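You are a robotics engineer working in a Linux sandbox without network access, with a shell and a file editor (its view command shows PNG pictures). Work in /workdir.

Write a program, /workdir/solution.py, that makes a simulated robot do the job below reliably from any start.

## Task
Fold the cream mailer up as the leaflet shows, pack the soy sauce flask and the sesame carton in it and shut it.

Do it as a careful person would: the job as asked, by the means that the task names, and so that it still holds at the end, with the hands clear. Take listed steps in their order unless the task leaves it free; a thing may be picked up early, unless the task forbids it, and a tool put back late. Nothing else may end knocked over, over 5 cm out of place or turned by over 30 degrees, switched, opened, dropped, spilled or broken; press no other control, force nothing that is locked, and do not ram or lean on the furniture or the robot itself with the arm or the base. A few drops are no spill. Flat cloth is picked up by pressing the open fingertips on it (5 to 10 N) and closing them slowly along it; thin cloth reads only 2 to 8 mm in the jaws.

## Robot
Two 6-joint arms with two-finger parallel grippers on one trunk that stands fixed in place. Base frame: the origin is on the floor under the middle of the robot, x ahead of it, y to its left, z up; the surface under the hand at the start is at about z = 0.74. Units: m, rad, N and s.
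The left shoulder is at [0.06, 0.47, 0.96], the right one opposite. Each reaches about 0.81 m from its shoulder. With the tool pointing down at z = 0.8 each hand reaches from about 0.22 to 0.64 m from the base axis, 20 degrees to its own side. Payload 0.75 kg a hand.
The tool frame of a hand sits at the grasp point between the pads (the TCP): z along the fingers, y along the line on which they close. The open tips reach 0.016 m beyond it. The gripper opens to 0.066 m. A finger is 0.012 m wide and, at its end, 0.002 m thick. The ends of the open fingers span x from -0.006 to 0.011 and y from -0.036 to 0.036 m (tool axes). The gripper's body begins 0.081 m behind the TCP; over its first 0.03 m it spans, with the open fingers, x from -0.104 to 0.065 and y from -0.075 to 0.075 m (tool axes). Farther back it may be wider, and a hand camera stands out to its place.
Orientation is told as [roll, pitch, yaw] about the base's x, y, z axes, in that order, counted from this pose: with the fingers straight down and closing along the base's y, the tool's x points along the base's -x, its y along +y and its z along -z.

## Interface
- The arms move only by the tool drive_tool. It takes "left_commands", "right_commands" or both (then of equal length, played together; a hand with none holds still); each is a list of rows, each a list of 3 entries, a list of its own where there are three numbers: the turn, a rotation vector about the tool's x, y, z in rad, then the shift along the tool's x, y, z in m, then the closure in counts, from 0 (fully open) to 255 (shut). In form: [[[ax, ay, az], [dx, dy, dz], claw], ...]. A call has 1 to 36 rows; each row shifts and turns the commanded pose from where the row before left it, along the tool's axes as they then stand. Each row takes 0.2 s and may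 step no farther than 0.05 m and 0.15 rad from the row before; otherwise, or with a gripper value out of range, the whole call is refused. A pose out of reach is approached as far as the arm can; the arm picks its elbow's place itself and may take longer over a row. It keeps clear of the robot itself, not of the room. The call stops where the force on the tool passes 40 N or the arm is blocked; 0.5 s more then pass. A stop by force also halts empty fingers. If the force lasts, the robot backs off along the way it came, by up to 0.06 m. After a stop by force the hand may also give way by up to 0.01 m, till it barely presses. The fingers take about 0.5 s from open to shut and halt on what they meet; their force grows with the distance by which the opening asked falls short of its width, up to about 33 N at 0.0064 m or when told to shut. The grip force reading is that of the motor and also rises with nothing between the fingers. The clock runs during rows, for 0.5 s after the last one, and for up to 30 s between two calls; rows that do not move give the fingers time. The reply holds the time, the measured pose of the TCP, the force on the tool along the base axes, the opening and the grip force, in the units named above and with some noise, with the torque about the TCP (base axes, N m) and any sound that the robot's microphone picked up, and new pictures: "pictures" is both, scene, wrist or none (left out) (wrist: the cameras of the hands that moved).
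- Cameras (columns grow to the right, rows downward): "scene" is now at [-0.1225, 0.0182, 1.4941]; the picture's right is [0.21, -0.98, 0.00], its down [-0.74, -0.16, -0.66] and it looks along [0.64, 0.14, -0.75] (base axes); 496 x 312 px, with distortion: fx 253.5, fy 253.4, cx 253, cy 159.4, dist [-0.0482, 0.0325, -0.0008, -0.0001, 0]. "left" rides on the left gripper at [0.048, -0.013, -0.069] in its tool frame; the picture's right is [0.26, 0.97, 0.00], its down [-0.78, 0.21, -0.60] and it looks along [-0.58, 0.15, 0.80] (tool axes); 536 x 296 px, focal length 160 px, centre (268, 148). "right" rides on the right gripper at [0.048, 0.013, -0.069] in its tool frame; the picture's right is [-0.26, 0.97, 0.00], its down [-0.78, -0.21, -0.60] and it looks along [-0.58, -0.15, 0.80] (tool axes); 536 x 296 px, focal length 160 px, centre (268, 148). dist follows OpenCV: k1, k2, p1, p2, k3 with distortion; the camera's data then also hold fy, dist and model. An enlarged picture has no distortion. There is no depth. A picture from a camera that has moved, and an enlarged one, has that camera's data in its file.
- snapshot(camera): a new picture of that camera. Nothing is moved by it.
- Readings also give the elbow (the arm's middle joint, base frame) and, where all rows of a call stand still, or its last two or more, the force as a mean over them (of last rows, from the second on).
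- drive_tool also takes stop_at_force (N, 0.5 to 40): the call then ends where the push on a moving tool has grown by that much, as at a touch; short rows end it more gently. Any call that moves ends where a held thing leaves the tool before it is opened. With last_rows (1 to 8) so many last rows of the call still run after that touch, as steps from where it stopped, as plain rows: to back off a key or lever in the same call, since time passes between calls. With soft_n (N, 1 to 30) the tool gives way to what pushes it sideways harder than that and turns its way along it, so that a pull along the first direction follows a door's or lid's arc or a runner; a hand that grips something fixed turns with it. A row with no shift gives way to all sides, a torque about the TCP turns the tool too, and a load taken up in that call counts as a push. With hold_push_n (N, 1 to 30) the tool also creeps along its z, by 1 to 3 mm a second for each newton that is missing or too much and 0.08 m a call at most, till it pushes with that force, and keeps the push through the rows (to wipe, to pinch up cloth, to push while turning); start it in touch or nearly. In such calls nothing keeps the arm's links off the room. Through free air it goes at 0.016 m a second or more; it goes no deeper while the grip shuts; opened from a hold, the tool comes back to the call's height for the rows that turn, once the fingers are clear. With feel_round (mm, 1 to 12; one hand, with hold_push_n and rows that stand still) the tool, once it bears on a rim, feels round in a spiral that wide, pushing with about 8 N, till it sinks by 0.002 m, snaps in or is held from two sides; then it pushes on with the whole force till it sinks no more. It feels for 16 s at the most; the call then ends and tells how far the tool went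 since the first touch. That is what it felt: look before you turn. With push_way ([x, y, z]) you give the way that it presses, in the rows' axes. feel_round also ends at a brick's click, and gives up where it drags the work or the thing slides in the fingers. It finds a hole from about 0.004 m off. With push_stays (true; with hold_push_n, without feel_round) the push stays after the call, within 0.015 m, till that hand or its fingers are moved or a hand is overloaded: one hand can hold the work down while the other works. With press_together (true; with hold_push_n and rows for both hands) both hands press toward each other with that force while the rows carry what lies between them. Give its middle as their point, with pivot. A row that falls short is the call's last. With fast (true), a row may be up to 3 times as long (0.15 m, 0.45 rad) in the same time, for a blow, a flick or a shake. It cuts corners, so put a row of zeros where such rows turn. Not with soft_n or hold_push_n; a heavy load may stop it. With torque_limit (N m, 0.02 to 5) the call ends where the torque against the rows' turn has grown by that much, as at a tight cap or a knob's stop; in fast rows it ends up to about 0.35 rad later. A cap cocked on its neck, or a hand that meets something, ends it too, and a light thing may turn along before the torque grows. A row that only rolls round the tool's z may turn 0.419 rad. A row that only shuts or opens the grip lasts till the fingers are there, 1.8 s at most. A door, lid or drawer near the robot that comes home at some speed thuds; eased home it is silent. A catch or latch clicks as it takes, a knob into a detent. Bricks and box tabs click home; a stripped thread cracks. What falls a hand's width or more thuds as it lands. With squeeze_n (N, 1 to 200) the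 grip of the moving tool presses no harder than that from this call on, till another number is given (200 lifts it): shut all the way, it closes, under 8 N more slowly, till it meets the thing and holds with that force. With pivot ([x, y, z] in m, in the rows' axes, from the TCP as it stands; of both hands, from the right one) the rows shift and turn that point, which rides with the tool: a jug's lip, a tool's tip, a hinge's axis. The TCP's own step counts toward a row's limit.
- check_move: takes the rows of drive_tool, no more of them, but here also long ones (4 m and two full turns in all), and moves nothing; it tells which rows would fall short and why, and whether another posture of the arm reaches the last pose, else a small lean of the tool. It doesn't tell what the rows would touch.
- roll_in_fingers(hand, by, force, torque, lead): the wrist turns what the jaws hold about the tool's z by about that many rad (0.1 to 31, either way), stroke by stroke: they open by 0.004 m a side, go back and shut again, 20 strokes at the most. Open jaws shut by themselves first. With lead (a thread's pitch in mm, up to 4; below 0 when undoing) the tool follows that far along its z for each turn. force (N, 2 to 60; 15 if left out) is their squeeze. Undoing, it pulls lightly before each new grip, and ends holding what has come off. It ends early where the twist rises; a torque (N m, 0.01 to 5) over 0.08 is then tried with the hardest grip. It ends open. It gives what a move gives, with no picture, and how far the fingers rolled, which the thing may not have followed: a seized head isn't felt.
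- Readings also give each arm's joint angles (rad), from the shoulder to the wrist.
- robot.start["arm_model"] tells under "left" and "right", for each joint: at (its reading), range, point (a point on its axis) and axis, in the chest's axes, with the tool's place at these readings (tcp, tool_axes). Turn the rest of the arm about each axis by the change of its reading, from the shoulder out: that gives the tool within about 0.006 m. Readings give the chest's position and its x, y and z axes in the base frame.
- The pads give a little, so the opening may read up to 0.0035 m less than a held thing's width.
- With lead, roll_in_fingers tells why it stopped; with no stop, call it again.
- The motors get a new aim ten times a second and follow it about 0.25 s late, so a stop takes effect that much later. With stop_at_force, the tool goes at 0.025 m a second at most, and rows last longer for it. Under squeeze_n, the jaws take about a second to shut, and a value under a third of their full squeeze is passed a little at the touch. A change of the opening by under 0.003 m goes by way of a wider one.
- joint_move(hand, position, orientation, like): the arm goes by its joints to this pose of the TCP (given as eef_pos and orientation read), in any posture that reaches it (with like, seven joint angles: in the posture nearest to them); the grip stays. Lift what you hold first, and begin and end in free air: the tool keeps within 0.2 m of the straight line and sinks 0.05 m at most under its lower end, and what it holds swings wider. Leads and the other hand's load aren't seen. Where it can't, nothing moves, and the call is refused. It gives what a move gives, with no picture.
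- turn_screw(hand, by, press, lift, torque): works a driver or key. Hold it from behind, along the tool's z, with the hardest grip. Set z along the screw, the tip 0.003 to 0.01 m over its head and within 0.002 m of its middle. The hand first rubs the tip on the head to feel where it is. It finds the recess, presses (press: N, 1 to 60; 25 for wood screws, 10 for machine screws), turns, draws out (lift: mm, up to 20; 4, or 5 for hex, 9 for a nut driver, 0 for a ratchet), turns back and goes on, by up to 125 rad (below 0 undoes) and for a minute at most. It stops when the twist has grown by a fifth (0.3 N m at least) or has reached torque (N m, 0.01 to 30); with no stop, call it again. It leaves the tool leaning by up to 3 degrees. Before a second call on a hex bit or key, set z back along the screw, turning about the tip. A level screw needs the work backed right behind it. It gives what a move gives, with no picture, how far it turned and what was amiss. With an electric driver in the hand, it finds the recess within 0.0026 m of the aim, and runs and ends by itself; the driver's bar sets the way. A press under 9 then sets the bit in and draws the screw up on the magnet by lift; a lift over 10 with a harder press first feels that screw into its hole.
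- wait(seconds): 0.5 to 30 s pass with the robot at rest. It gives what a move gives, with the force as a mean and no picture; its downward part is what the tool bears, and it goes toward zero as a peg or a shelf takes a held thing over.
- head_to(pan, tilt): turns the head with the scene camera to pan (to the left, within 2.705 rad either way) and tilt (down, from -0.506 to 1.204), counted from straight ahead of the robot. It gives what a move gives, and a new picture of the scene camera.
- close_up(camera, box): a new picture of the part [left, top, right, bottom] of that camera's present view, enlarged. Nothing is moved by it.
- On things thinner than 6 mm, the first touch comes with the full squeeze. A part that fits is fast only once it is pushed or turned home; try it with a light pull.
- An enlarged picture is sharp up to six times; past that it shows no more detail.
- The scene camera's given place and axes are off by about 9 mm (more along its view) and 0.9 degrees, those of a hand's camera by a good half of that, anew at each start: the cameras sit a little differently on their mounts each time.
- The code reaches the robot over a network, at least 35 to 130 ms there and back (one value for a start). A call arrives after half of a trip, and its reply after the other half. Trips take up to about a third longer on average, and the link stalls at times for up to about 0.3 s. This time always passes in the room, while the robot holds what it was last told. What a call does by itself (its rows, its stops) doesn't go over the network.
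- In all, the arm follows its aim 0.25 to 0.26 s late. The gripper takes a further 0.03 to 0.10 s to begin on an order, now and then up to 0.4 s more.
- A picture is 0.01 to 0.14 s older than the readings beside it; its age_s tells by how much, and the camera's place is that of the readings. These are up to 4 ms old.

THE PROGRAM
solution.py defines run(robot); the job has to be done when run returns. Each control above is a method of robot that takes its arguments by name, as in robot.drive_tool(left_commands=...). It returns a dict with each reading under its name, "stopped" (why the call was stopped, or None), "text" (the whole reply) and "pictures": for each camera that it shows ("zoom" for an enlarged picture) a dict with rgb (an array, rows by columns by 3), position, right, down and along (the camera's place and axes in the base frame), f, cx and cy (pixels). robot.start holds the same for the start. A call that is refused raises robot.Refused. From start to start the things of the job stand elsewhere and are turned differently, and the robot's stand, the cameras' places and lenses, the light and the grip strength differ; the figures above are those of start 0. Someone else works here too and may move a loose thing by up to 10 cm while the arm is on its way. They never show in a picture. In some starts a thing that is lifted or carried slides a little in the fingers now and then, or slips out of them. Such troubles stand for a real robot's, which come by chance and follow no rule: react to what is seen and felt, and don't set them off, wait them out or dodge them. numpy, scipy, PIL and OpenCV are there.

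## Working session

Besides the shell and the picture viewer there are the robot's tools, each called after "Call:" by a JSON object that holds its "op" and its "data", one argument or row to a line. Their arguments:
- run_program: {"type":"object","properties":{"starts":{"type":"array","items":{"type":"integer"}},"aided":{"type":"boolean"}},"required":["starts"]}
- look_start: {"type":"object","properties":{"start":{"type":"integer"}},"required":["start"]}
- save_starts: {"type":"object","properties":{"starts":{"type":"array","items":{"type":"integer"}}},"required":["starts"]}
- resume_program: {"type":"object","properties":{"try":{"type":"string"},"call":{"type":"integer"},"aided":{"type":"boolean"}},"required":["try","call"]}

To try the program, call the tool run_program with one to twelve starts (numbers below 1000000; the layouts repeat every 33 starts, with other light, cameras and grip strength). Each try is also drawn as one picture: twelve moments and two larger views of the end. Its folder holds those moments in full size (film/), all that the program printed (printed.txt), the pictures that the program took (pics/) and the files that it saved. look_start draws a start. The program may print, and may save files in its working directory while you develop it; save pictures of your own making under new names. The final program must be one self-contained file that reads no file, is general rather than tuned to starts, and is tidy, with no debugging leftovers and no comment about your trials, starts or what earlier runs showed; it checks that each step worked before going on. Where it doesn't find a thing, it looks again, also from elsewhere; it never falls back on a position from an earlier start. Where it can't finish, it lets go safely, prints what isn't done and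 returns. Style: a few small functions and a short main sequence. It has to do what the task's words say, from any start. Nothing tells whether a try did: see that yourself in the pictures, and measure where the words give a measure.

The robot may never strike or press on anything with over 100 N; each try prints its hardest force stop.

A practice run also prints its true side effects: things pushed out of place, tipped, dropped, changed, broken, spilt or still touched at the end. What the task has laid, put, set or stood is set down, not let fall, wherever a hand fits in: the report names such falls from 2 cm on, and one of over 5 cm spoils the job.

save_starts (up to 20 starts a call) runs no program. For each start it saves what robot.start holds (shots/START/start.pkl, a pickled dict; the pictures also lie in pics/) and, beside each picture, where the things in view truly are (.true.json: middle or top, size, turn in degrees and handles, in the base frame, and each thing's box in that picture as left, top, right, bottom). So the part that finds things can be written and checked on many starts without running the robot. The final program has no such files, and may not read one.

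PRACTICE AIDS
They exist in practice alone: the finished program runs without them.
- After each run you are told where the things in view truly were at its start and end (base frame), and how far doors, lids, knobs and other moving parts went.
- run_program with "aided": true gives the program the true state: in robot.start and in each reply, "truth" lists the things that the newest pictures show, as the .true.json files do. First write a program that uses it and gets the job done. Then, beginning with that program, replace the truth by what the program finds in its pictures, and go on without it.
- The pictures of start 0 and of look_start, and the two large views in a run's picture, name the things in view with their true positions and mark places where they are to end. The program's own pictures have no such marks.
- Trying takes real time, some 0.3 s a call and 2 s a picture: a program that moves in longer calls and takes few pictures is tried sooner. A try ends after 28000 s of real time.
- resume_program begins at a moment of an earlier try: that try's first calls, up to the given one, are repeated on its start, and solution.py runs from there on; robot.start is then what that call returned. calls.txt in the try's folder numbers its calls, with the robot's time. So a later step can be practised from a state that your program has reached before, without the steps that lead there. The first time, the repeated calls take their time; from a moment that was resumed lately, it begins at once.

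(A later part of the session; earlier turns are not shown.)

```bash
cd /workdir; sed -n 1,760p solution.py
```

```text
import itertools
import re

import cv2
import numpy as np
from scipy.optimize import least_squares
from scipy.spatial.transform import Rotation

TABLE = 0.74
AHEAD, LEFT, UP = np.eye(3)
DOWN = np.diag([-1.0, 1.0, -1.0])
SIDES = {'left': 1, 'right': -1}
ENDS = {'back': 1, 'front': -1}


class Failed(Exception):
    """A step did not work."""


def require(condition, trouble):
    if not condition:
        raise Failed(trouble)


# ---------------------------------------------------------------- geometry

def unit(v):
    v = np.asarray(v, float)
    return v / np.linalg.norm(v)


def turn(rotvec):
    return cv2.Rodrigues(np.asarray(rotvec, float))[0]


def rotvec(R):
    return Rotation.from_matrix(R).as_rotvec()


def rx(a):
    c, s = np.cos(a), np.sin(a)
    return np.array([[1, 0, 0], [0, c, -s], [0, s, c]])


def ry(a):
    c, s = np.cos(a), np.sin(a)
    return np.array([[c, 0, s], [0, 1, 0], [-s, 0, c]])


def rz(a):
    c, s = np.cos(a), np.sin(a)
    return np.array([[c, -s, 0], [s, c, 0], [0, 0, 1]])


def frame(R=np.eye(3), p=(0, 0, 0)):
    T = np.eye(4)
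    T[:3, :3], T[:3, 3] = R, p
    return T


def apply(T, points):
    return np.asarray(points, float) @ T[:3, :3].T + T[:3, 3]


def planar(x, y, heading):
    return frame(rz(heading), (x, y, TABLE))


def heading_of(T):
    return np.arctan2(T[1, 0], T[0, 0])


def levelled(T):
    """The pose set down on the table."""
    return planar(*T[:2, 3], heading_of(T))


def tool(p, along, camera_side):
    """Fingertip pose at p: the fingers point `along`, the hand's camera lies toward `camera_side`."""
    z = unit(along)
    x = unit(camera_side - z * np.dot(camera_side, z))
    return frame(np.column_stack([x, np.cross(z, x), z]), p)


def shifted(T, by):
    return frame(T[:3, :3], T[:3, 3] + by)


def backed(T, distance):
    return shifted(T, -distance * T[:3, 2])


def between(A, B, t):
    R = A[:3, :3] @ turn(t * rotvec(A[:3, :3].T @ B[:3, :3]))
    return frame(R, A[:3, 3] + t * (B[:3, 3] - A[:3, 3]))


def gap(A, B):
    return np.linalg.norm(A[:3, 3] - B[:3, 3]), np.linalg.norm(rotvec(A[:3, :3].T @ B[:3, :3]))


def lean(degrees, toward):
    """A direction that leans this far from straight down, toward the given bearing (degrees)."""
    a, b = np.radians(degrees), np.radians(toward)
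    return np.array([np.sin(a) * np.cos(b), np.sin(a) * np.sin(b), -np.cos(a)])


# ---------------------------------------------------------------- the mailer
# Its frame: origin on the table under the floor's middle, x toward the lid, y to the left, z up.

def mirrored(outline):
    return [(x, -y) for x, y in reversed(outline)]


def whole(half):
    return half + mirrored(half)


def make_panels():
    """name: (parent, a point on the crease, the crease's axis, outline in the flat blank)"""
    ear = [(0.0622, 0.095), (0.0622, 0.145), (0.0664, 0.1494), (0.1074, 0.1494), (0.1216, 0.1246), (0.1234, 0.095)]
    panels = {
        'floor': (None, (0, 0), (1, 0), whole([(-0.059, 0.0982), (0.059, 0.0982)])),
        'front': ('floor', (-0.059, 0), (0, 1),
                  whole([(-0.1146, 0.002), (-0.118, 0.008), (-0.1254, 0.011), (-0.1254, 0.095), (-0.059, 0.095)])),
        'back': ('floor', (0.059, 0), (0, -1), whole([(0.059, 0.095), (0.1259, 0.095)])),
        'lid': ('back', (0.1259, 0), (0, -1), whole([(0.1259, 0.087), (0.2406, 0.087)])),
        'flap': ('lid', (0.2406, 0), (0, -1), whole([(0.2406, 0.0822), (0.2806, 0.0822), (0.2886, 0.0802), (0.295, 0.076),
                                                     (0.2994, 0.0698), (0.3016, 0.0602)])),
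    }
    for side, s in SIDES.items():
        for name, parent, y, outline in (
            ('front ear', 'front', 0.095, [(-x, y) for x, y in reversed(ear)]),
            ('back ear', 'back', 0.095, ear),
            ('outer', 'floor', 0.0982, [(-0.0595, 0.0982), (-0.0603, 0.1653), (0.0603, 0.1653), (0.0595, 0.0982)]),
            ('top', side + ' outer', 0.1653, [(-0.0559, 0.1653), (-0.0558, 0.1722), (0.0558, 0.1722), (0.0559, 0.1653)]),
            ('inner', side + ' top', 0.1722, [(-0.0558, 0.1722), (-0.0532, 0.2362), (0.0532, 0.2362), (0.0558, 0.1722)]),
            ('wing', 'lid', 0.087, [(0.1292, 0.087), (0.1306, 0.0966), (0.134, 0.105), (0.141, 0.1154), (0.151, 0.1256),
                                    (0.1674, 0.138), (0.1776, 0.1446), (0.214, 0.1446), (0.2346, 0.087)]),
        ):
            panels[f'{side} {name}'] = parent, (0, s * y), (s, 0), outline if s > 0 else mirrored(outline)
    return panels


def within(outline, point):
    return cv2.pointPolygonTest(np.float32(outline) * 1000, tuple(1000.0 * np.asarray(point)), False) >= 0


def rectangle(x0, y0, x1, y1):
    return [(x0, y1), (x1, y1), (x1, y0), (x0, y0)]


def around(loop, step=0.006):
    """Points along a clockwise outline, each with its outward normal."""
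    loop = np.array(loop)
    for a, b in zip(loop, np.roll(loop, -1, 0)):
        length = np.linalg.norm(b - a)
        count = int(length / step + 0.3)
        for t in (np.arange(count) + 0.5) / max(count, 1):
            yield a + t * (b - a), np.array([a[1] - b[1], b[0] - a[0]]) / length


def is_card(point):
    return any(within(panel[3], point) for panel in PANELS.values()) and not any(within(slot, point) for slot in SLOTS)


CARD, EAR_ROOT, EAR_TIP = 0.003, 0.095, 0.1494
PANELS = make_panels()
SLOTS = [rectangle(x - 0.0125, y - 0.0026, x + 0.0125, y + 0.0026) for x in (-0.031, 0.031) for y in (-0.0916, 0.0916)]
EDGES = ([(name, *edge) for name, panel in PANELS.items() for edge in around(panel[3])] +
         [('floor', point, -normal) for slot in SLOTS for point, normal in around(slot)])
RIM = [(name, point, normal) for name, point, normal in EDGES if not is_card(point + 0.004 * normal)]


def folded(angles):
    """For each panel, the transform from the flat blank to where it is with the creases at these angles (degrees)."""
    frames = {None: np.eye(4)}
    for name, (parent, point, axis, _) in PANELS.items():
        R, p = turn(np.radians(angles.get(name, 0)) * np.array([*axis, 0])), np.array([*point, CARD / 2])
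        frames[name] = frames[parent] @ frame(R, p - R @ p)
    return frames


# ---------------------------------------------------------------- cameras

class Camera:
    """A picture with the pose and lens that it was taken with."""

    def __init__(self, picture, pose=None):
        self.rgb = picture['rgb']
        self.size = np.array(self.rgb.shape[1::-1])
        self.focal = np.array([picture['f'], picture.get('fy', picture['f'])])
        self.centre = np.array([picture['cx'], picture['cy']])
        self.dist = picture.get('dist')
        axes = np.column_stack([picture['right'], picture['down'], picture['along']])
        self.pose = frame(Rotation.from_matrix(axes).as_matrix(), picture['position']) if pose is None else pose

    def project(self, points, pose=None):
        pose = self.pose if pose is None else pose
        d = (np.asarray(points, float) - pose[:3, 3]) @ pose[:3, :3]
        xy = d[..., :2] / np.maximum(d[..., 2:], 0.01)
        if self.dist is not None:
            r2 = np.minimum((xy ** 2).sum(-1, keepdims=True), 3)
            xy = xy * (1 + self.dist[0] * r2 + self.dist[1] * r2 ** 2)
        return xy * self.focal + self.centre

    def sees(self, pixels, margin=3):
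        return np.all((pixels > margin) & (pixels < self.size - 1 - margin), -1)

    def sample(self, pixels):
        return cv2.remap(self.rgb.astype(np.float32), np.float32(pixels), None, cv2.INTER_LINEAR)


def edge_normals(camera, pose, points, tangents, outward):
    """The pixels of points on edges, and the edges' outward normals in the picture."""
    pixels = camera.project(points, pose)
    along = camera.project(points + 0.001 * tangents, pose) - pixels
    normals = along[:, ::-1] * (-1, 1) / np.maximum(np.linalg.norm(along, axis=1, keepdims=True), 1e-9)
    return pixels, normals * np.sign(((camera.project(points + 0.001 * outward, pose) - pixels) * normals).sum(1, keepdims=True))


def find_edges(camera, pose, points, tangents, outward, reach):
    """Where the card's bright edge lies near each model point: pixels, their normals, and which were found."""
    pixels, normals = edge_normals(camera, pose, points, tangents, outward)
    steps = np.arange(-reach - 3, reach + 3.01, 0.5)
    colours = camera.sample(pixels[:, None] + steps[None, :, None] * normals[:, None])
    drop = cv2.GaussianBlur(colours[:, :-2, 2] - colours[:, 2:, 2], (5, 1), 1.0)
    k, i = drop[:, 5:-5].argmax(1) + 5, np.arange(len(points))
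    before, peak, after = drop[i, k - 1], drop[i, k], drop[i, k + 1]
    offset = steps[k + 1] + 0.5 * np.clip(0.5 * (before - after) / np.minimum(before - 2 * peak + after, -1e-6), -1, 1)
    found = pixels + offset[:, None] * normals
    beyond = colours[i, np.minimum(k + 7, len(steps) - 1)].max(1)
    return found, normals, (peak > 10) & (beyond > 45) & camera.sees(found)


def flat_rim(T):
    """The flat blank's edge points, their tangents and outward normals, for the mailer pose T."""
    points = apply(T, [(*p, CARD) for _, p, _ in RIM])
    outward = np.array([(*n, 0) for _, _, n in RIM]) @ T[:3, :3].T
    return points, np.cross(UP, outward), outward


def fit_rim(cameras, model, x, spread, reaches):
    """Adjust the parameters x so that the model's edges lie on those in the pictures.

    model(x) gives, for each picture, the camera's pose and the edge points, tangents and normals.
    Returns x and, for each picture, how many points fit."""
    origin = np.array(x, float)
    for reach in reaches:
        found = [find_edges(c, *m, reach) for c, m in zip(cameras, model(x))]

        def misses(x):
            return [((c.project(m[1][ok], m[0]) - pixels[ok]) * normals[ok]).sum(1)
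                    for c, m, (pixels, normals, ok) in zip(cameras, model(x), found)]

        def costs(x):
            miss = np.concatenate(misses(x)) / (reach / 5)
            return np.r_[np.sign(miss) * np.sqrt(np.log1p(miss ** 2)), (x - origin) / spread]

        x = least_squares(costs, x, x_scale=spread, max_nfev=8).x
    return x, [int((np.abs(m) < 0.8).sum()) for m in misses(x)]


def nudged(pose, x):
    return frame(turn(x[3:6]) @ pose[:3, :3], pose[:3, 3] + x[:3])


def locate_camera(camera, mailer):
    """The pose of a hand camera that sees the flat blank, and how many edge points fit it."""
    rim, best = flat_rim(mailer), (0, camera.pose)
    for guess in np.r_[np.zeros((1, 3)), 0.06 * np.eye(3), -0.06 * np.eye(3)]:
        x, (count,) = fit_rim([camera], lambda x: [(nudged(camera.pose, x), *rim)], np.r_[0, 0, 0, guess],
                              np.array([0.01] * 3 + [0.04] * 3), (20, 12, 8, 5, 3, 2))
        if count > best[0]:
            best = count, nudged(camera.pose, x)
    return best


# ---------------------------------------------------------------- following the mailer as it is folded

def make_layout():
    """The flat blank as a map, a cell a millimetre: the number of the panel there, or 0."""
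    layout = np.zeros((800, 800), np.uint8)
    for number, outline in [*enumerate((panel[3] for panel in PANELS.values()), 1), *((0, slot) for slot in SLOTS)]:
        cv2.fillPoly(layout, [np.int32(np.round(16 * (1000 * np.array(outline)[:, ::-1] + 400)))], number, shift=4)
    return layout


LAYOUT = make_layout()


def first_hits(eye, points, frames):
    """Along the ray from the eye through each point: where card is first met (1 at the point), and how well that face is lit."""
    depth, light = np.full(len(points), np.inf), np.full(len(points), -1.0)
    for number, name in enumerate(PANELS, 1):
        origin, ends = (apply(np.linalg.inv(frames[name]), p) for p in (eye, points))
        t = (CARD * (origin[2] > 0) - origin[2]) / (ends[:, 2] - origin[2])
        cells = np.clip(np.round(1000 * (origin + t[:, None] * (ends - origin)) + 400), 0, 799).astype(int)
        nearer = (LAYOUT[cells[:, 0], cells[:, 1]] == number) & (t > 0) & (t < depth)
        depth[nearer], light[nearer] = t[nearer], np.sign(origin[2]) * frames[name][2, 2]
    return depth, light


class Outline:
    """The edges that a camera sees on the mailer in about this state, each with its brighter side inward."""

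    def __init__(self, camera, M, angles):
        frames, eye = folded(angles), apply(np.linalg.inv(M), camera.pose[:3, 3])
        self.panels, flat, normals = (np.array(column) for column in zip(*EDGES))
        facing = {name: apply(np.linalg.inv(T), eye) for name, T in frames.items()}
        sight = np.array([facing[name] for name in self.panels])
        self.points, self.normals = np.c_[flat, CARD * (sight[:, 2] > 0)], np.c_[normals, np.zeros(len(flat))]
        points, _, outward = self.at(np.eye(4), angles)
        (depth, inside), (beyond, outside) = (first_hits(eye, points + d * outward, frames) for d in (-0.002, 0.003))
        slant = ((sight - self.points) * self.normals).sum(1)
        darker = outside > inside
        keep = ((np.abs(depth - 1) < 0.002) & (np.abs(inside - outside) > 0.45) & (np.abs(sight[:, 2]) > 0.2 * np.abs(slant)) &
                (beyond > np.where(darker, 1.02, 0.995)) & ((inside > 0.4) | (points[:, 2] > 0.01)))
        self.points[darker & (slant > 0), 2] = CARD - self.points[darker & (slant > 0), 2]
        self.points += 0.001 * self.normals * np.char.endswith(self.panels, 'top')[:, None]
        self.normals[darker] *= -1
        self.panels, self.points, self.normals = self.panels[keep], self.points[keep], self.normals[keep]

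    def at(self, M, angles):
        """The points, their tangents and outward normals."""
        frames = folded(angles)
        T = M @ np.array([frames[name] for name in self.panels])
        points, tangents, outward = (np.einsum('nij,nj->ni', T[:, :3, :3], v) for v in (self.points, np.cross(UP, self.normals), self.normals))
        return points + T[:, :3, 3], tangents, outward


class Contrast:
    """The edges in a picture, blurred for a search in steps of this size near this point. Its darkest `floor` percent count as plain."""

    def __init__(self, camera, point, step, floor=0):
        self.camera, self.step = camera, step
        span = step * camera.focal[0] / np.linalg.norm(point - camera.pose[:3, 3])
        blue = camera.rgb[..., 2].astype(np.float32)
        blue = np.log(np.maximum(blue, np.percentile(blue, floor)) + 15)
        slopes = np.dstack(np.gradient(cv2.GaussianBlur(blue, (0, 0), 0.6 * span))[::-1])
        self.slopes = slopes / (np.linalg.norm(slopes, axis=2, keepdims=True) + 0.07 / span)

    def match(self, edges, shifts=np.zeros((1, 3))):
        """How well each edge point is borne out (-1 to 1), for each of the shifts."""
        pixels = np.float32(self.camera.project(edges[0] + shifts[:, None]))
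        return -(cv2.remap(self.slopes, pixels, None, cv2.INTER_LINEAR) * edge_normals(self.camera, self.camera.pose, *edges)[1]).sum(2)

    def search(self, edges_at, pose, reach, sweep, radius):
        """The best match on a grid around the pose, for a thing of this radius, and the pose there."""
< truncated lines 350-460 >
..., coloured, off_middle, unlike_card):
        self.name, self.height, self.coloured, self.off_middle, self.unlike_card = name, height, coloured, off_middle, unlike_card
        self.outline, self.label = ([np.c_[v, np.zeros(len(v))] for v in zip(*around(loop, 0.005))] for loop in (outline, label))

    def edges(self, camera, T):
        """Its edge points as the camera sees them, with their tangents and their normals toward the darker side."""
        points, normals = self.outline
        far = ((apply(np.linalg.inv(T), camera.pose[:3, 3]) - points) * normals).sum(1) < 0
        points = np.r_[points + np.outer(np.where(far, self.height - 0.002, 0.002), UP), self.label[0] + self.height * UP]
        normals = np.r_[-normals, self.label[1]] @ T[:3, :3].T
        return apply(T, points), np.cross(UP, normals), normals

    def match(self, camera, pose, reach, sweep):
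        """How well it matches the picture (0 to 1) at its best pose near the given one, and that pose."""
        for step in (0.003, 0.001):
            score, pose = Contrast(camera, pose[:3, 3], step).search(lambda T: self.edges(camera, T), pose, reach, sweep, 0.05)
            reach, sweep = 0.004, 0.1
        return score, pose

    def lies_at(self, camera, pose):
        score, seen = self.match(camera, pose, 0.018, 0.2)
        return score > 0.26 and gap(seen, pose)[0] < 0.009

    def spots(self, camera):
        """The three places where its colour shows most."""
        patches = cv2.GaussianBlur(np.float32(self.coloured(*colour_map(camera, BOARD + self.height))), (0, 0), 0.008 / CELL)
        for _ in range(3):
            row, column = np.unravel_index(patches.argmax(), patches.shape)
            cv2.circle(patches, (int(column), int(row)), int(0.06 / CELL), 0, -1)
            yield shifted(planar(*(AREA + CELL * np.array([row, column])), 0), BOARD * UP)

    def find(self, rig):
        """Its pose on the board or on the table. Where the scene camera does not show it, the right hand's camera looks from above."""
        board = find_board(rig)
        for place in (None, (0.36, -0.28), (0.45, -0.15), (0.33, -0.1)):
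            if place:
                rig.jump(rig.right, tool((*place, 0.95), lean(27, 60), UP))
            wide = rig.hand_view(rig.right) if place else rig.view()
            for spot in self.spots(wide):
                camera = wide if place else close_view(rig, spot)
                score, pose = self.match(camera, spot, self.off_middle, np.pi)
                if not within(board, pose[:2, 3]):
                    score, pose = self.match(camera, levelled(pose), 0.015, 0.1)
                if score > 0.33:
                    return pose
        raise Failed(f'the {self.name} was not found')


def red(bright, green, blue):
    return (bright > -0.7) & (green < -0.3) & (blue > -0.2)


def orange(bright, green, blue):
    return (bright > -0.3) & (green < -0.04) & (blue < -0.17)


def dark(bright, green, blue):
    return bright < -0.8


FLASK = Item('soy sauce flask', whole([(-0.0595, 0.024), (0.03, 0.024), (0.03, 0.008), (0.0595, 0.01)]),
             rectangle(-0.048, -0.0185, 0.016, 0.0185), 0.022, red, 0.063, dark)
CARTON = Item('sesame carton', rectangle(-0.0425, -0.026, 0.0425, 0.026),
              [(-0.0095 + 0.018 * np.cos(a), -0.018 * np.sin(a)) for a in np.arange(20) * np.pi / 10], 0.02, orange, 0.045, orange)

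# ---------------------------------------------------------------- arms

TIP = 0.016
WRIST_TO_TIP = 0.1997 + TIP
UPPER, UPPER_BEND, FOREARM = np.hypot(0.3, 0.05955), np.arctan2(0.05955, 0.3), 0.3
FLANGE = np.array([[0, 0, 1], [0, 1, 0], [-1, 0, 0.0]])
LOW = np.array([-3.0, -1.78, 0.06, -3.0, -1.80, -3.0])
HIGH = np.array([3.0, 1.19, 3.07, 3.0, 2.16, 3.0])
FRICTION = np.radians([0.1, 0.8, 0.5, 0.25, 0.2, 0.3])
SAG = np.radians([0.0, 0.15, 0.11, 0.7, 0.7, 0.0])
OPEN, SHUT = 0.066, 0.0
HAND = np.array([*itertools.product((-0.028, 0.028), (-0.075, 0.075), (-0.097, -0.125)),
                 *itertools.product((-0.104,), (-0.024, 0.024), (-0.1, -0.15)),
                 *itertools.product((0.065,), (-0.03, 0.03), (-0.083, -0.115))])
PLATFORM = np.array([0.19, 0.84])       # the robot's body reaches this far ahead and this high


def forward(shoulder, q):
    """Fingertip pose, elbow and wrist for the joint angles q."""
    R1 = rz(q[0]) @ ry(q[1])
    R2 = R1 @ ry(q[2] - np.pi / 2)
    elbow = shoulder + R1 @ (0.05955, 0, 0.3)
    wrist = elbow + R2[:, 0] * FOREARM
    R = R2 @ rx(q[3]) @ ry(q[4]) @ rx(q[5]) @ FLANGE
    return frame(R, wrist + R[:, 2] * WRIST_TO_TIP), elbow, wrist


def inverse(shoulder, T):
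    """The postures that give the fingertip pose T, joint limits aside."""
    d = T[:3, 3] - T[:3, 2] * WRIST_TO_TIP - shoulder
    span = np.linalg.norm(d)
    if span > UPPER + FOREARM - 0.004:
        return []
    q0 = np.arctan2(d[1], d[0])
    lift = np.arctan2(d[2], np.hypot(d[0], d[1])) + np.arccos((UPPER ** 2 + span ** 2 - FOREARM ** 2) / (2 * UPPER * span))
    bend = np.pi - np.arccos((UPPER ** 2 + FOREARM ** 2 - span ** 2) / (2 * UPPER * FOREARM))
    q1 = np.pi / 2 - lift - UPPER_BEND
    q2 = bend - lift + np.pi / 2 - q1
    M = (rz(q0) @ ry(q1 + q2 - np.pi / 2)).T @ T[:3, :3] @ FLANGE.T
    pitch = np.arccos(np.clip(M[0, 0], -1, 1))
    return [np.array([q0, q1, q2, np.arctan2(s * M[1, 0], -s * M[2, 0]), s * pitch, np.arctan2(s * M[0, 1], s * M[0, 2])])
            for s in (1, -1)]


def gravity(q, press=0.0):
    """The torque on each joint from the arm's weight, and from pressing down with the fingertips."""
    T, elbow, wrist = forward(np.zeros(3), q)
    across, along = rz(q[0])[:, 1], unit(wrist - elbow)
    load = -press / 9.81
    hand = 0.81 * (T[:3, :3] @ (-0.018, 0, 0.095)) + load * (T[:3, 3] - wrist)
    fore = 0.73 * 0.185 * along + (0.81 + load) * (wrist - elbow) + hand
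    upper = (0.79 * 0.65 + 1.54 + load) * elbow + fore
    pitch_axis = turn(along * q[3]) @ across
    return -9.81 * np.array([0] + [axis @ np.cross(m, UP) for axis, m in
                                   ((across, upper), (across, fore), (along, hand), (pitch_axis, hand))] + [0])


class Arm:
    """One arm with its calibration, its last readings and its standing command."""

    def __init__(self, name, reading):
        self.name, self.side = name, SIDES[name]
        self.shoulder = np.array([0.06, 0.47 * self.side, 0.96])
        self.signs = np.array([-self.side, 1, 1, -self.side, 1, -self.side])
        self.errors = np.zeros(15)      # joint zeros, shoulder shift, camera shift, camera turn
        self.opening, self.press, self.bias = OPEN, 0.0, 0.0
        self.rest = None                # while it bears something: the pose in which that is set down
        self.read(reading)
        T = forward(self.shoulder, self.q)[0]
        self.mount = np.linalg.inv(T) @ Camera(reading['pictures'][name]).pose
        self.command = self.q.copy()
        self.lead = np.zeros(6)
        self.aim = self.pose

    def read(self, reading):
        self.q = np.delete(reading[self.name + '_joint angles'], 2) * self.signs
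        tcp = frame(Rotation.from_euler('xyz', reading[self.name + '_orientation']).as_matrix() @ DOWN, reading[self.name + '_eef_pos'])
        exact = inverse(self.shoulder, shifted(tcp, tcp[:3, 2] * TIP))
        if exact and abs(self.q[4]) > 0.15:
            self.q = min(exact, key=lambda q: np.abs(q - self.q).max())
        self.width = reading[self.name + '_grip_width']

    def pose_at(self, q, errors=None):
        errors = self.errors if errors is None else errors
        return forward(self.shoulder + errors[6:9], q + errors[:6])[0]

    def camera_at(self, q, errors=None):
        errors = self.errors if errors is None else errors
        return self.pose_at(q, errors) @ self.mount @ frame(turn(errors[12:]), errors[9:12])

    @property
    def pose(self):
        return self.pose_at(self.q)

    def postures(self, T):
        """The readings, within the joints' limits, at which the fingertips are truly at T."""
        found = [q - self.errors[:6] for q in inverse(self.shoulder + self.errors[6:9], T)]
        return [q for q in found if np.all(q > LOW) and np.all(q < HIGH)]

    def posture(self, T):
        found = [q for q in self.postures(T) if q[4] > 0]
        require(found, f'the {self.name} arm cannot reach {T[:3, 3].round(3)}')
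        return found[0]

    def ease(self, T):
        """How far T is from the end of the arm's reach and the robot's body (in dm), and from the joints' limits and a straight wrist (in rad)."""
        room = 10 * (apply(T, HAND)[:, ::2] - PLATFORM).max(1).min()
        reach = 10 * (UPPER + FOREARM - 0.005 - np.linalg.norm(T[:3, 3] - T[:3, 2] * WRIST_TO_TIP - self.shoulder - self.errors[6:9]))
        postures = [q - self.errors[:6] for q in inverse(self.shoulder + self.errors[6:9], T)[:1]]
        return min([room, reach] + [min(*(q - LOW), *(HIGH - q), q[4] - 0.15) for q in postures])

    def tcp(self, q):
        T = forward(self.shoulder, q)[0]
        return shifted(T, -TIP * T[:3, 2])

    def line(self, pose=None, opening=None, press=None):
        """The way from the present aim to a new one, as a function of 0..1. Wide turns follow the joints."""
        A, v, a = self.aim, self.opening, self.press
        B, w, b = (old if new is None else new for old, new in zip((A, v, a), (pose, opening, press)))
        first = self.posture(A)
        last = self.posture(B)

        def point(t):
            T = between(A, B, t)
            if gap(A, B)[1] > 0.6:
                T[:3, :3] = self.pose_at(first + t * (last - first))[:3, :3]
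            return T, v + t * (w - v), a + t * (b - a)
        return point

    def target(self, T, opening, press):
        """The command that takes the fingertips on to T, leading each joint by its friction and its load."""
        last, q = self.posture(self.aim), self.posture(T)
        require(np.abs(q - last).max() < 1.5, f'the {self.name} wrist would have to flip')
        free = np.array([1, not press, not press, 1, 1, 1])
        self.lead = np.clip(self.lead + 4 * free * (q - last), -FRICTION, FRICTION)
        self.aim, self.opening, self.press = T, opening, press
        return q + self.lead - SAG * gravity(q, press) + (self.bias, 0, 0, 0, 0, 0), opening

    def row(self, command, opening):
        step = np.linalg.inv(self.tcp(self.command)) @ self.tcp(command)
        self.command = command
        return [rotvec(step[:3, :3]).tolist(), step[:3, 3].tolist(), round(255 * (1 - opening / OPEN))]


def at(pose=None, opening=None, press=None):
    """A way point; what is left out stays as it is."""
    return pose, opening, press


PINCH, PINCHED = [at(opening=SHUT), at(), at()], 0.0012


class Rig:
    """Both arms and the cameras."""

    def __init__(self, robot):
        self.robot = robot
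        self.left, self.right = Arm('left', robot.start), Arm('right', robot.start)
        self.arms = (self.left, self.right)
        self.scene = Camera(robot.start['pictures']['scene'])
        self.clicks = 0

    def note(self, reply):
        self.clicks += ' '.join(re.findall('heard:.*', reply['text'])).count('click')
        for arm in self.arms:
            arm.read(reply)
        return reply

    def wait(self, seconds):
        self.note(self.robot.wait(seconds=seconds))

    def view(self):
        """A new picture of the scene camera."""
        return Camera(self.robot.snapshot(camera='scene')['pictures']['scene'], self.scene.pose)

    def hand_view(self, arm):
        return Camera(self.robot.snapshot(camera=arm.name)['pictures'][arm.name], arm.camera_at(arm.q))

    def zoom(self, points, margin=4):
        """An enlarged picture of the points, by the scene camera."""
        wide, pixels = self.scene, self.scene.project(points)
        low, high = pixels.min(0) - margin, pixels.max(0) + margin
        size = np.minimum(wide.size * max(((high - low) / wide.size).max(), 1 / 6), wide.size)
        low = np.clip((low + high - size) / 2, 0, wide.size - size)
        return Camera(self.robot.close_up(camera='scene', box=np.r_[low, low + size].astype(int).tolist())['pictures']['zoom'], wide.pose)

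    def turn_head(self, point):
        d = point - self.scene.pose[:3, 3]
        reply = self.robot.head_to(pan=float(np.arctan2(d[1], d[0])), tilt=float(min(np.arctan2(-d[2], np.hypot(d[0], d[1])), 1.2)))
        self.scene = Camera(reply['pictures']['scene'])

    def jump(self, arm, T):
        """Go by the joints, through free air."""
        require(arm.postures(T), f'the {arm.name} arm cannot reach {T[:3, 3].round(3)}')
        q = max(arm.postures(T), key=lambda q: q[4])
        arm.lead = FRICTION * np.sign(q - arm.q)
        command = q + arm.lead - SAG * gravity(q)
        tcp = arm.tcp(command)
        reply = self.note(self.robot.joint_move(hand=arm.name, position=tcp[:3, 3].tolist(),
                                                orientation=Rotation.from_matrix(tcp[:3, :3] @ DOWN).as_euler('xyz').tolist(),
                                                like=np.insert(command * arm.signs, 2, 0).tolist()))
        arm.command, arm.aim = command, T
        if reply['stopped']:
            self.slacken()
            raise Failed('a move was stopped: ' + reply['stopped'])

    def slacken(self):
        """Any stop leaves both arms commanded to where they are."""
        for arm in self.arms:
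            arm.command = arm.q - SAG * gravity(arm.q)

    def play(self, targets):
        """Send the arms' commands. Where it stops merely because a grip has run empty, the move is taken up again."""
        while any(targets.values()):
            rows = {arm.name + '_commands': [arm.row(*t) for t in some[:36]] for arm, some in targets.items()}
            reply = self.note(self.robot.drive_tool(**rows))
            stopped = ' '.join(re.findall('.*out of reach.*', reply['text'])) or reply['stopped']
            if not stopped:
                targets = {arm: some[36:] for arm, some in targets.items()}
                continue
            count, row = max(map(len, targets.values())), re.search(r'row (\d+)', stopped)
            targets = {arm: targets.get(arm, [(arm.command, arm.opening)] * count)[int(row[1]) - 1 if row else 0:] for arm in self.arms}
            self.slacken()
            for arm, some in targets.items():
                command, opening = some[0]
                some[:0] = [(arm.command + t * (command - arm.command), opening) for t in (1 / 3, 2 / 3)]
            if 'left the tool' not in stopped:
                for arm, some in targets.items():
                    arm.opening, arm.press = some[0][1], 0.0
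                raise Failed('a move was stopped: ' + stopped)

    def move(self, paths, step=0.025):
        """Take each arm through its way points, in step with the other."""
        rows = {arm: [] for arm in paths}
        for leg in range(max(len(path) for path in paths.values())):
            lines, count = {}, 1
```

```bash
cd /workdir; cat dev/calib.py dev/fold.py
```

```text
# ---------------------------------------------------------------- finding the blank, calibrating

def top_view(camera, corner, size, pixel, height):
    """The picture laid out on a level plane: rows run along x, columns along y, from `corner`."""
    x, y = np.meshgrid(*(c + np.arange(0, s, pixel) for c, s in zip(corner, size)), indexing='ij')
    pixels = camera.project(np.dstack([x, y, np.full_like(x, height)]))
    return camera.sample(pixels), camera.sees(pixels, 0)


def search_blank(camera, pixel=0.004, radius=0.34):
    """The flat blank's best rough pose in a wide picture."""
    corner = np.array([-0.2, -0.8])
    view, seen = top_view(camera, corner, (1.3, 1.7), pixel, TABLE + CARD)
    bright = np.log(np.maximum(view[..., 2], 0.45 * np.percentile(view[seen][:, 2], 97)))
    best = -np.inf, None
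    for heading in np.radians(np.arange(-90, 91, 2)):
        points, _, outward = flat_rim(planar(radius, radius, heading))
        kernel = np.zeros((int(2 * radius / pixel),) * 2, np.float32)
        for sign in (1, -1):
            np.add.at(kernel, tuple(np.round((points - sign * 0.006 * outward)[:, :2] / pixel).astype(int).T), sign)
        score = cv2.matchTemplate(np.float32(bright), kernel, cv2.TM_CCORR)
        if score.max() > best[0]:
            best = score.max(), planar(*(corner + radius + pixel * np.array(np.unravel_index(score.argmax(), score.shape))), heading)
    return best[1]


def find_blank(rig):
    """Aim the head at the blank and find its pose. It then serves to correct the scene camera's tilt and height."""
    for glance in (None, (0.4, 0.1), (0.4, 0.4), (0.4, -0.2)):
        if glance:
            rig.turn_head(np.array([*glance, TABLE]))
        rig.turn_head(search_blank(rig.view())[:3, 3] - 0.1 * LEFT)
        wide = rig.scene
        M = search_blank(wide)
        x, _ = fit_rim([wide], lambda x: [(wide.pose, *flat_rim(planar(*x)))], np.r_[M[:2, 3], heading_of(M)],
                       np.array([0.01, 0.01, 0.03]), (5, 3, 2))
        M, rim = planar(*x), flat_rim(planar(*x))
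        x, (count,) = fit_rim([rig.zoom(rim[0])], lambda x: [(nudged(wide.pose, x), *rim)], np.zeros(6),
                              np.array([0.01] * 3 + [0.02] * 3), (8, 5, 3, 2))
        if count > 0.5 * len(RIM):
            wide.pose = nudged(wide.pose, x)
            return M
    raise Failed('the flat mailer was not found')


def viewpoints(arm, M):
    """Varied poses from which the hand's camera sees the blank."""
    centre = M[:3, 3]
    toward = unit((centre - arm.shoulder) * (1, 1, 0))
    across = np.cross(UP, toward)
    for pitch, sway, roll, height in ((0.1, 0, 0, 0.10), (0.2, 0.5, -1.2, 0.07), (0.0, -0.5, 1.2, 0.07), (0.5, 0.45, 1.5, 0.07),
                                      (0.5, -0.45, -1.5, 0.07), (-0.2, 0, 0.7, 0.13), (0.35, 0, -0.5, 0.06)):
        along = unit(np.tan(pitch) * toward + np.tan(sway) * across - UP)
        poses = [tool(centre + height * UP + out * toward, along, rz(roll) @ -toward) for out in np.arange(0.04, -0.4, -0.01)]
        yield from [T for T in poses if arm.postures(shifted(T, 0.03 * toward))][:1]


def calibrate(rig, box, arm):
    """Find the arm's joint zeros and its camera's seat from pictures of the flat blank."""
    M, views = box.look(), []
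    for T in list(viewpoints(arm, M)):
        rig.jump(arm, T)
        camera = rig.hand_view(arm)
        count, pose = locate_camera(camera, M)
        if count > 60:
            views.append((arm.q, pose))
    park(rig, arm)
    require(len(views) >= 4, f'the {arm.name} hand does not see the mailer')
    require(gap(M, box.look())[0] < 0.002, 'the mailer was moved')
    spread = np.r_[np.radians([1.5, 1, 1, 4, 2, 4]), [0.01] * 3, [0.004] * 3, [0.01] * 3]

    def costs(errors):
        misses = [np.linalg.inv(pose) @ arm.camera_at(q, errors) for q, pose in views]
        return np.concatenate([np.r_[m[:3, 3] / 0.0006, rotvec(m[:3, :3]) / 0.003] for m in misses] + [errors / spread])

    fit = least_squares(costs, np.zeros(15), x_scale=spread, loss='soft_l1')
    require(np.median(np.abs(fit.fun)) < 1.5, f'the {arm.name} hand\'s pictures do not agree')
    arm.errors = fit.x
    arm.aim = arm.pose

# ---------------------------------------------------------------- the front and back walls

def hover(rig, box, arm, place, opening):
    """Bring the hand to this place by the mailer, and follow the mailer if it was moved meanwhile. Returns the mailer's pose."""
    for _ in range(3):
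        M = box.pose
        rig.move({arm: [at(M @ place, opening)]})
        if gap(M, box.look())[0] < 0.005:
            break
    return box.pose


def straddle(x, edge, opening, tilt):
    """The upright hand with its outer fingertip at a left ear's edge; a tilt above 0 turns both about the ear's crease."""
    dip, rise = np.radians(min(tilt, 0)), np.radians(max(tilt, 0))
    inner = (x, edge - opening - EAR_ROOT, max(CARD, -opening * np.sin(dip)))
    return frame(rx(rise), (0, EAR_ROOT, 0)) @ frame(rx(dip), inner) @ tool((0, opening / 2, 0), -UP, -AHEAD)


def raise_ear(rig, box, end, dip):
    """Press on a flat left ear with one finger, squeeze its edge with the other and tilt it up. Tells whether it came along."""
    arm, x = rig.left, ENDS[end] * 0.09
    start = straddle(x, EAR_TIP + 0.003, OPEN, dip)
    M = hover(rig, box, arm, shifted(start, 0.07 * UP), OPEN)
    off = rig.touch(arm, M @ start, [M @ shifted(start, 0.07 * UP)])
    M = shifted(M, off - 0.5 * M[:3, 1] * (off @ M[:3, 1]))
    rig.move({arm: [at(press=10), at(press=18)]})
    dip -= np.clip(np.degrees(np.arcsin(arm.pose[2, 1])) - dip, -1, 1)
    bite = [(0, 0.0625), (0, 0.059), (0, 0.056), (0, 0.056), (0.9, 0.052), (1.8, 0.048), (1.8, 0.048)]
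    rig.move({arm: [at(M @ straddle(x, EAR_TIP, opening, dip + more), opening) for more, opening in bite]})
    rig.move({arm: [M @ straddle(x, EAR_TIP, 0.048, tilt) for tilt in np.linspace(3, 54, 9)] + [at(press=14)] + [at()] * 6})
    caught = arm.width > 0.0483
    loose = M @ straddle(x, EAR_TIP + OPEN - 0.048, OPEN, 54)
    rig.move({arm: [at(loose, press=0), at(opening=OPEN), backed(loose, 0.02), shifted(M @ straddle(x, EAR_TIP + 0.02, OPEN, 18), 0.07 * UP)]})
    box.expect({f'left {end} ear': 25 * caught})
    box.look()
    return caught


def ear_grip(end, wall):
    """The left hand's pose on the left ear of the front or back wall, with the wall raised by this angle."""
    name, sign, slant = f'left {end} ear', ENDS[end], np.radians(40)
    ear = np.interp(wall, (0, 30, 90, 150, 170), (47, 38, 3, -17, -35))
    grip = tool((sign * 0.096, 0.128, CARD / 2), (-sign * np.sin(slant), -np.cos(slant), 0), sign * AHEAD)
    return folded({end: wall, name: ear})[name] @ grip


def take_ear(rig, box, grip):
    """Come in level, one finger under the raised ear, and pinch it. Tells whether it is in the jaws."""
    M = box.pose
    outside = M @ shifted(grip, 0.045 * LEFT)
    rig.move({rig.left: [at(shifted(outside, 0.05 * UP), 0.05), shifted(outside, 0.01 * UP), outside, M @ grip]})
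    rig.move({rig.left: PINCH})
    if rig.left.width > PINCHED:
        return True
    leave_ear(rig, M)
    box.look()
    return False


def leave_ear(rig, M):
    outside = shifted(rig.left.aim, 0.045 * M[:3, 1])
    rig.move({rig.left: [at(opening=0.045), outside, shifted(outside, 0.04 * UP)]})


def draw_blank(rig, box, stage):
    """Till the mailer lies well for this stage, draw it along with the left fingertips pressed on its left side panel."""
    arm, grip = rig.left, tool((0.04, 0.205, CARD), lean(22, -120), -LEFT)
    for _ in range(4):
        M = box.pose
        goal = M if stage.ease(M) > 0.08 else stage.better(M, (0.06, -0.06, 0), (0, 1, 1))
        if stage.cost(M) - stage.cost(goal) < 0.05:
            return
        off = rig.touch(arm, M @ grip, [at(shifted(M @ grip, 0.1 * UP), SHUT)])
        rig.move({arm: [at(press=8)] + [shifted(between(M, goal, t) @ grip, off) for t in np.linspace(0.125, 1, 8)] + [at(press=3), at(press=0)]})
        rig.move({arm: [shifted(arm.aim, 0.1 * UP)]})
        box.expect(pose=goal)
        box.look()


def take_wall_by_ear(rig, box, end, stage):
    """The ear is tried for after it came up, and after every second time that it did not seem to."""
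    if box[end] > 10:
        return take_ear(rig, box, ear_grip(end, box[end]))
    for count, dip in enumerate((-2.4, -3.1, -1.7, -2.4, -3.8, -1.0)):
        draw_blank(rig, box, stage)
        if (raise_ear(rig, box, end, dip) or count % 2) and take_ear(rig, box, ear_grip(end, 0)):
            return True
    return False


def raise_wall(rig, box, end, stage, onward):
    """Fold the front or back wall up by its left ear, far enough for it to stay, and take the mailer to the next stage's place meanwhile."""
    arm, goal = rig.left, onward.place
    box.look(end)
    require(take_wall_by_ear(rig, box, end, stage), f'the {end} wall could not be taken by its ear')
    walls = [wall for wall in np.r_[10, 20:80:3, np.linspace(80, 165, 15)] if wall > box[end] + 5]
    rig.move({arm: [onward.approach(box.pose, np.interp(wall, (20, 80), (0, 1))) @ ear_grip(end, wall) for wall in walls]})
    box.expect({'back': 80, end: 86, f'left {end} ear': 3, f'right {end} ear': -10}, goal)
    rig.wait(12)
    rig.move({arm: [goal @ ear_grip(end, wall) for wall in np.linspace(157, 92, 8)]})
    leave_ear(rig, goal)
    box.look(end)
    require(box[end] > 81, f'the {end} wall does not stand')


# ---------------------------------------------------------------- the ears

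PANEL_HOLD = tool((0, -0.19, CARD), lean(22, 90), -LEFT)


def hold_panel(rig, box):
    """The right hand presses the flat right side panel on the table."""
    rig.touch(rig.right, hover(rig, box, rig.right, shifted(PANEL_HOLD, 0.1 * UP), OPEN) @ PANEL_HOLD)
    rig.move({rig.right: [at(press=20)]})
    return box.look()


def leave_panel(rig):
    rig.move({rig.right: [at(press=0), shifted(rig.right.aim, 0.05 * UP), shifted(rig.right.aim, 0.13 * UP - 0.17 * LEFT)]})


def ear_push(side, end, wall, angle):
    """The pose of the shut fingertips behind an ear that stands at this angle."""
    s, name = SIDES[side], f'{side} {end} ear'
    radius = np.interp(angle, (-28, 90), (0.046, 0.038))
    bearing = np.interp(angle, (0, 155), (93, 76) if end == 'back' else (80, 97))
    point = apply(folded({end: wall, name: angle})[name], (ENDS[end] * 0.083, s * (EAR_ROOT + radius), -0.004))
    return tool(point, lean(57, -s * bearing), -AHEAD)


def fold_ear(rig, arm, M, end, wall):
    """Push an ear in far past the right angle, and hold it there till its crease has set."""
    def push(angle, out=0.0, up=0.0):
        return M @ shifted(ear_push(arm.name, end, wall, angle), (0, arm.side * out, up))

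    rig.move({arm: [at(push(-28, 0.04, 0.07), SHUT), push(-28, 0.03, 0.01), push(-28)] + [push(angle) for angle in range(-10, 156, 15)]})
    rig.wait(7)
    rig.move({arm: [push(angle) for angle in (140, 120, 95, 70)] + [push(70, 0.05, 0.07)]})


def check_ear(box, side, end, held=False):
    ear = f'{side} {end} ear'
    box.expect({ear: 90})
    box.look(ear, held=held)
    require(box[ear] > 78, f'the {ear} is not folded in')


def fold_left_ears(rig, box, stage):
    box.look()
    draw_blank(rig, box, stage)
    hold_panel(rig, box)
    for end, wall in (('back', 76), ('front', 78)):
        fold_ear(rig, rig.left, box.pose, end, wall)
        box.expect({end: 74})
        check_ear(box, 'left', end)
    leave_panel(rig)


# ---------------------------------------------------------------- the side walls

TILT, SLANT, LIFT = 10, 14, 0.11


def lid_grip(side, wall, lid):
    s = SIDES[side]
    return folded({'back': wall, 'lid': lid})['lid'] @ tool((0.19, s * 0.064, CARD / 2), (-0.17, -s, 0), s * AHEAD)


def take_lid(rig, box, arm, wall):
    """Pinch the lid from the side, over its wing. Returns the mailer's pose."""
    grip = lid_grip(arm.name, wall, 0)
    M = hover(rig, box, arm, shifted(backed(grip, 0.11), 0.03 * UP), OPEN)
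    rig.move({arm: [M @ backed(grip, 0.09), M @ grip, *PINCH]})
    require(arm.width > PINCHED, 'the lid is not in the jaws')
    return M


def leave_lid(arm):
    return [at(press=0), at(opening=0.04), at(), backed(arm.aim, 0.11)]


def tilted(M, degrees):
    """The mailer tipped on its right ears."""
    pivot, R = np.array([0, -0.13, 0]), rx(np.radians(degrees))
    return M @ frame(R, pivot - R @ pivot)


def panel_grip(outer, top, inner):
    """The left hand's pose on the left side panel's end."""
    slant = np.radians(SLANT)
    grip = tool((-0.018, 0.208, CARD / 2), (np.sin(slant), -np.cos(slant), 0), -AHEAD)
    return folded({'left outer': outer, 'left top': top, 'left inner': inner})['left inner'] @ grip


def raise_left_side(rig, box):
    """The right hand tips the mailer by its lid, so that the left one can take the side panel and bend it up."""
    L, R = rig.arms
    box.look('left outer')
    wall = box['back']
    M = take_lid(rig, box, R, wall)
    rig.move({R: [at(press=6)] + [M @ lid_grip('right', wall + t * (90 - wall), -12 * t) for t in (0.33, 0.67, 1)]})
    box.expect({'back': 80})
    M = box.look(held=True)
    hold, outer = np.linalg.inv(M) @ R.aim, box.bend('left outer')
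    rig.move({R: [at(press=0)] + [tilted(M, angle) @ hold for angle in (3, 6, TILT, TILT, TILT)]})
    grip = tilted(M, TILT) @ panel_grip(outer, 0, 20)
    outside = shifted(grip, 0.06 * M[:3, 1] - 0.005 * UP)
    rig.move({L: [at(shifted(outside, 0.07 * UP), OPEN), outside, shifted(grip, -0.005 * UP), at(grip, SHUT), at(), at()]})
    require(L.width > PINCHED, 'the left side panel is not in the jaws')
    steps = [(t, tilted(M, TILT * min(1, 1.6 * (1 - t)))) for t in np.linspace(0.1, 1, 10)]
    rig.move({R: [T @ hold for _, T in steps] + [at(press=7)],
              L: [T @ panel_grip(outer + (90 - outer) * t, 8 * t, 20 - 8 * t) for t, T in steps]})
    rig.move({R: [M @ lid_grip('right', wall, -12) for wall in (97, 104)] + [at()] * 6})
    rig.move({R: [at(M @ lid_grip('right', 92, -4), press=0)]})
    rig.move({R: leave_lid(R)})
    rig.move({L: [M @ panel_grip(outer, 3, 7) for outer in (78, 68, 58, 48)] + [at(opening=0.04)]})
    rig.move({L: [backed(L.aim, 0.05)]})
    box.expect({'back': 86, 'front': 80, 'left outer': 47}, shifted(M, -0.012 * M[:3, 0]))
    box.look('left outer')
    require(box['left outer'] > 35 and box['back'] > 81, 'the left side does not stay up')


def nudge_front(rig, box):
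    """Push the front wall upright."""
    def tips(x, z):
        return box.pose @ tool((x, 0.05, z), lean(20, -90), -AHEAD)

    rig.move({rig.left: [at(tips(-0.105, 0.13), SHUT), tips(-0.105, 0.05), tips(-0.085, 0.048), tips(-0.066, 0.048), at(), at()]})
    rig.move({rig.left: [tips(-0.08, 0.05), tips(-0.09, 0.06), tips(-0.09, 0.13)]})
    box.expect({'front': 87})
    box.look()
    require(box['front'] > 82, 'the front wall leans out')


def roll_grip(M, side, outer, fold):
    """The hand at a side panel whose outer wall is raised, and inner wall folded, by these angles.

    At first the shut fingers bear the panel from below; in the end the jaws sit astride its top."""
    s, depth = SIDES[side], 0.035
    panels = folded({side + ' outer': outer, side + ' top': fold / 2, side + ' inner': fold / 2})
    slope = np.radians(max(outer + fold, 55))
    a = apply(panels[side + ' outer'], (-0.026, s * (0.1653 - depth), 0))
    b = apply(panels[side + ' inner'], (-0.026, s * 0.2362, 0)) - (0.064 - depth) * np.array([0, s * np.cos(slope), np.sin(slope)])
    tilt, opening = np.radians(np.interp(outer, (45, 80), (57, 65))), np.interp(outer, (40, 78), (SHUT, OPEN))
    if fold > 45:
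        tilt, opening = min(np.arctan2(b[2] - a[2], s * (a[1] - b[1])), tilt), min(np.linalg.norm(b - a), OPEN)
    return at(M @ frame(rx(-s * tilt), b) @ tool((0, s * opening / 2, 0), lean(SLANT, 0), -AHEAD), opening)


def wall_grip(M, side, opening, height, tilt=0):
    """The jaws astride a side wall, with the outer fingertip on it at this height."""
    s = SIDES[side]
    hand = tool((0, -s * opening / 2, 0), lean(SLANT, 0), -AHEAD)
    return at(M @ frame(rx(-s * np.radians(tilt)), (-0.016, s * 0.1, height)) @ hand, opening)


def get_under(rig, arm, M, outer):
    under, out = roll_grip(M, arm.name, outer, 0.3 * outer)[0], arm.side * M[:3, 1]
    rig.move({arm: [at(shifted(under, 0.065 * out + 0.07 * UP), SHUT), shifted(under, 0.065 * out), under]})


def roll(rig, box, arm, M):
    """Stand the outer wall up, roll the inner wall over the ears, and work it down till both tabs have clicked."""
    def astride(*grip):
        return wall_grip(M, side, *grip)

    side, clicks = arm.name, rig.clicks
    rig.move({arm: [roll_grip(M, side, *angles) for angles in [(45, 14), (55, 18), (66, 22), (78, 27), (88, 35)] +
                    [(91, fold) for fold in (50, 62, 74, 86, 95)] + [(89, fold) for fold in range(105, 146, 10)]]})
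    rig.move({arm: [astride(*grip) for grip in ((0.042, 0.036, 8), (0.04, 0.02), (0.03, 0.02), (0.03, 0.02), (0.023, 0.021),
                                                (0.019, 0.023), (0.016, 0.026), (0.0125, 0.028))]})
    for opening in (0.009, 0.008, 0.009, 0.007, 0.009, 0.006):
        rig.move({arm: [at(opening=opening), at(), at()]})
        if arm.width > 0.0115:
            rig.move({arm: [astride(opening, 0.036), at()]})
        rig.move({arm: [astride(opening, 0.022), astride(opening, 0.016), at(press=7), at(press=13), at()]})
        rig.move({arm: [at(opening=0.0125, press=0), at()]})
        if rig.clicks >= clicks + 2:
            box.expect({side + ' outer': 90, side + ' top': 83, side + ' inner': 97, side + ' back ear': 90, side + ' front ear': 90}, lock=True)
            return box.expect({'front': 85, 'back': 85.5}, M)
        rig.move({arm: [astride(0.0125, 0.03)]})
    box.expect({side + ' outer': 55, side + ' top': 45, side + ' inner': 55})
    raise Failed(f'the {side} tabs did not click home')


def roll_left_side(rig, box):
    L, R = rig.arms
    box.look('left outer')
    hold_panel(rig, box)
    nudge_front(rig, box)
    get_under(rig, L, box.pose, 30)
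    roll(rig, box, L, box.pose)
    rig.move({L: withdraw(L, 0.03)[:3]})
    leave_panel(rig)


def take_wall(rig, box):
    """The left hand grips the finished left wall. Returns its pose on the mailer."""
    arm = rig.left
    grip = wall_grip(np.eye(4), 'left', 0.0125, 0.026)[0]
    M = hover(rig, box, arm, backed(grip, 0.075), 0.034)
    rig.move({arm: [M @ grip, at(opening=0.0125), *PINCH]})
    require(0.006 < arm.width < 0.013, 'the left wall is not in the jaws')
    arm.aim = arm.pose
    return np.linalg.inv(box.look(held=True)) @ arm.aim


def fold_right_ears(rig, box, hold, goal):
    """Lift the mailer to where the right hand reaches its ears, fold them, and set it down with its side panel on that hand."""
    def borne():
        require(L.width > 0.006, 'the mailer slipped')
        return L.pose @ np.linalg.inv(hold)

    L, R = rig.arms
    L.rest = goal @ hold
    rig.move({L: [shifted(box.pose, LIFT * UP) @ hold, shifted(goal, LIFT * UP) @ hold]})
    for end in ENDS:
        if box[f'right {end} ear'] < 78:
            fold_ear(rig, R, borne(), end, 85)
            box.expect(pose=borne())
            check_ear(box, 'right', end, held=True)
    get_under(rig, R, borne(), -5)
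    steps = [(t, shifted(goal, (1 - t) * LIFT * UP)) for t in np.linspace(1 / 6, 1, 6)]
    rig.move({L: [T @ hold for _, T in steps] + [at(press=10)], R: [roll_grip(T, 'right', 42 * t, 13 * t) for t, T in steps]})
    L.rest = None
    box.expect(pose=levelled(borne()))


def roll_right_side(rig, box, goal):
    L, R = rig.arms
    box.expect(pose=levelled(box.pose))
    box.look('right outer')
    hold = take_wall(rig, box)
    if box['right outer'] < 35:
        fold_right_ears(rig, box, hold, goal)
    else:
        rig.move({L: [at(press=10)]})
        get_under(rig, R, box.pose, 30)
    roll(rig, box, R, box.pose)
    rig.move({arm: withdraw(arm, 0.03) for arm in rig.arms})
    box.expect({'lid': 0})
    box.look()


def bring_box(rig, box, stage):
    """Unless the open box stands well for this stage, slide it there by its left wall."""
    if stage.ease(box.look()) < 0.07:
        hold = take_wall(rig, box)
        goal = stage.better(box.pose)
        rig.move({rig.left: [between(box.pose, goal, t) @ hold for t in np.linspace(0.2, 1, 5)]})
        rig.move({rig.left: withdraw(rig.left, 0.03)})
        box.expect(pose=goal)
```

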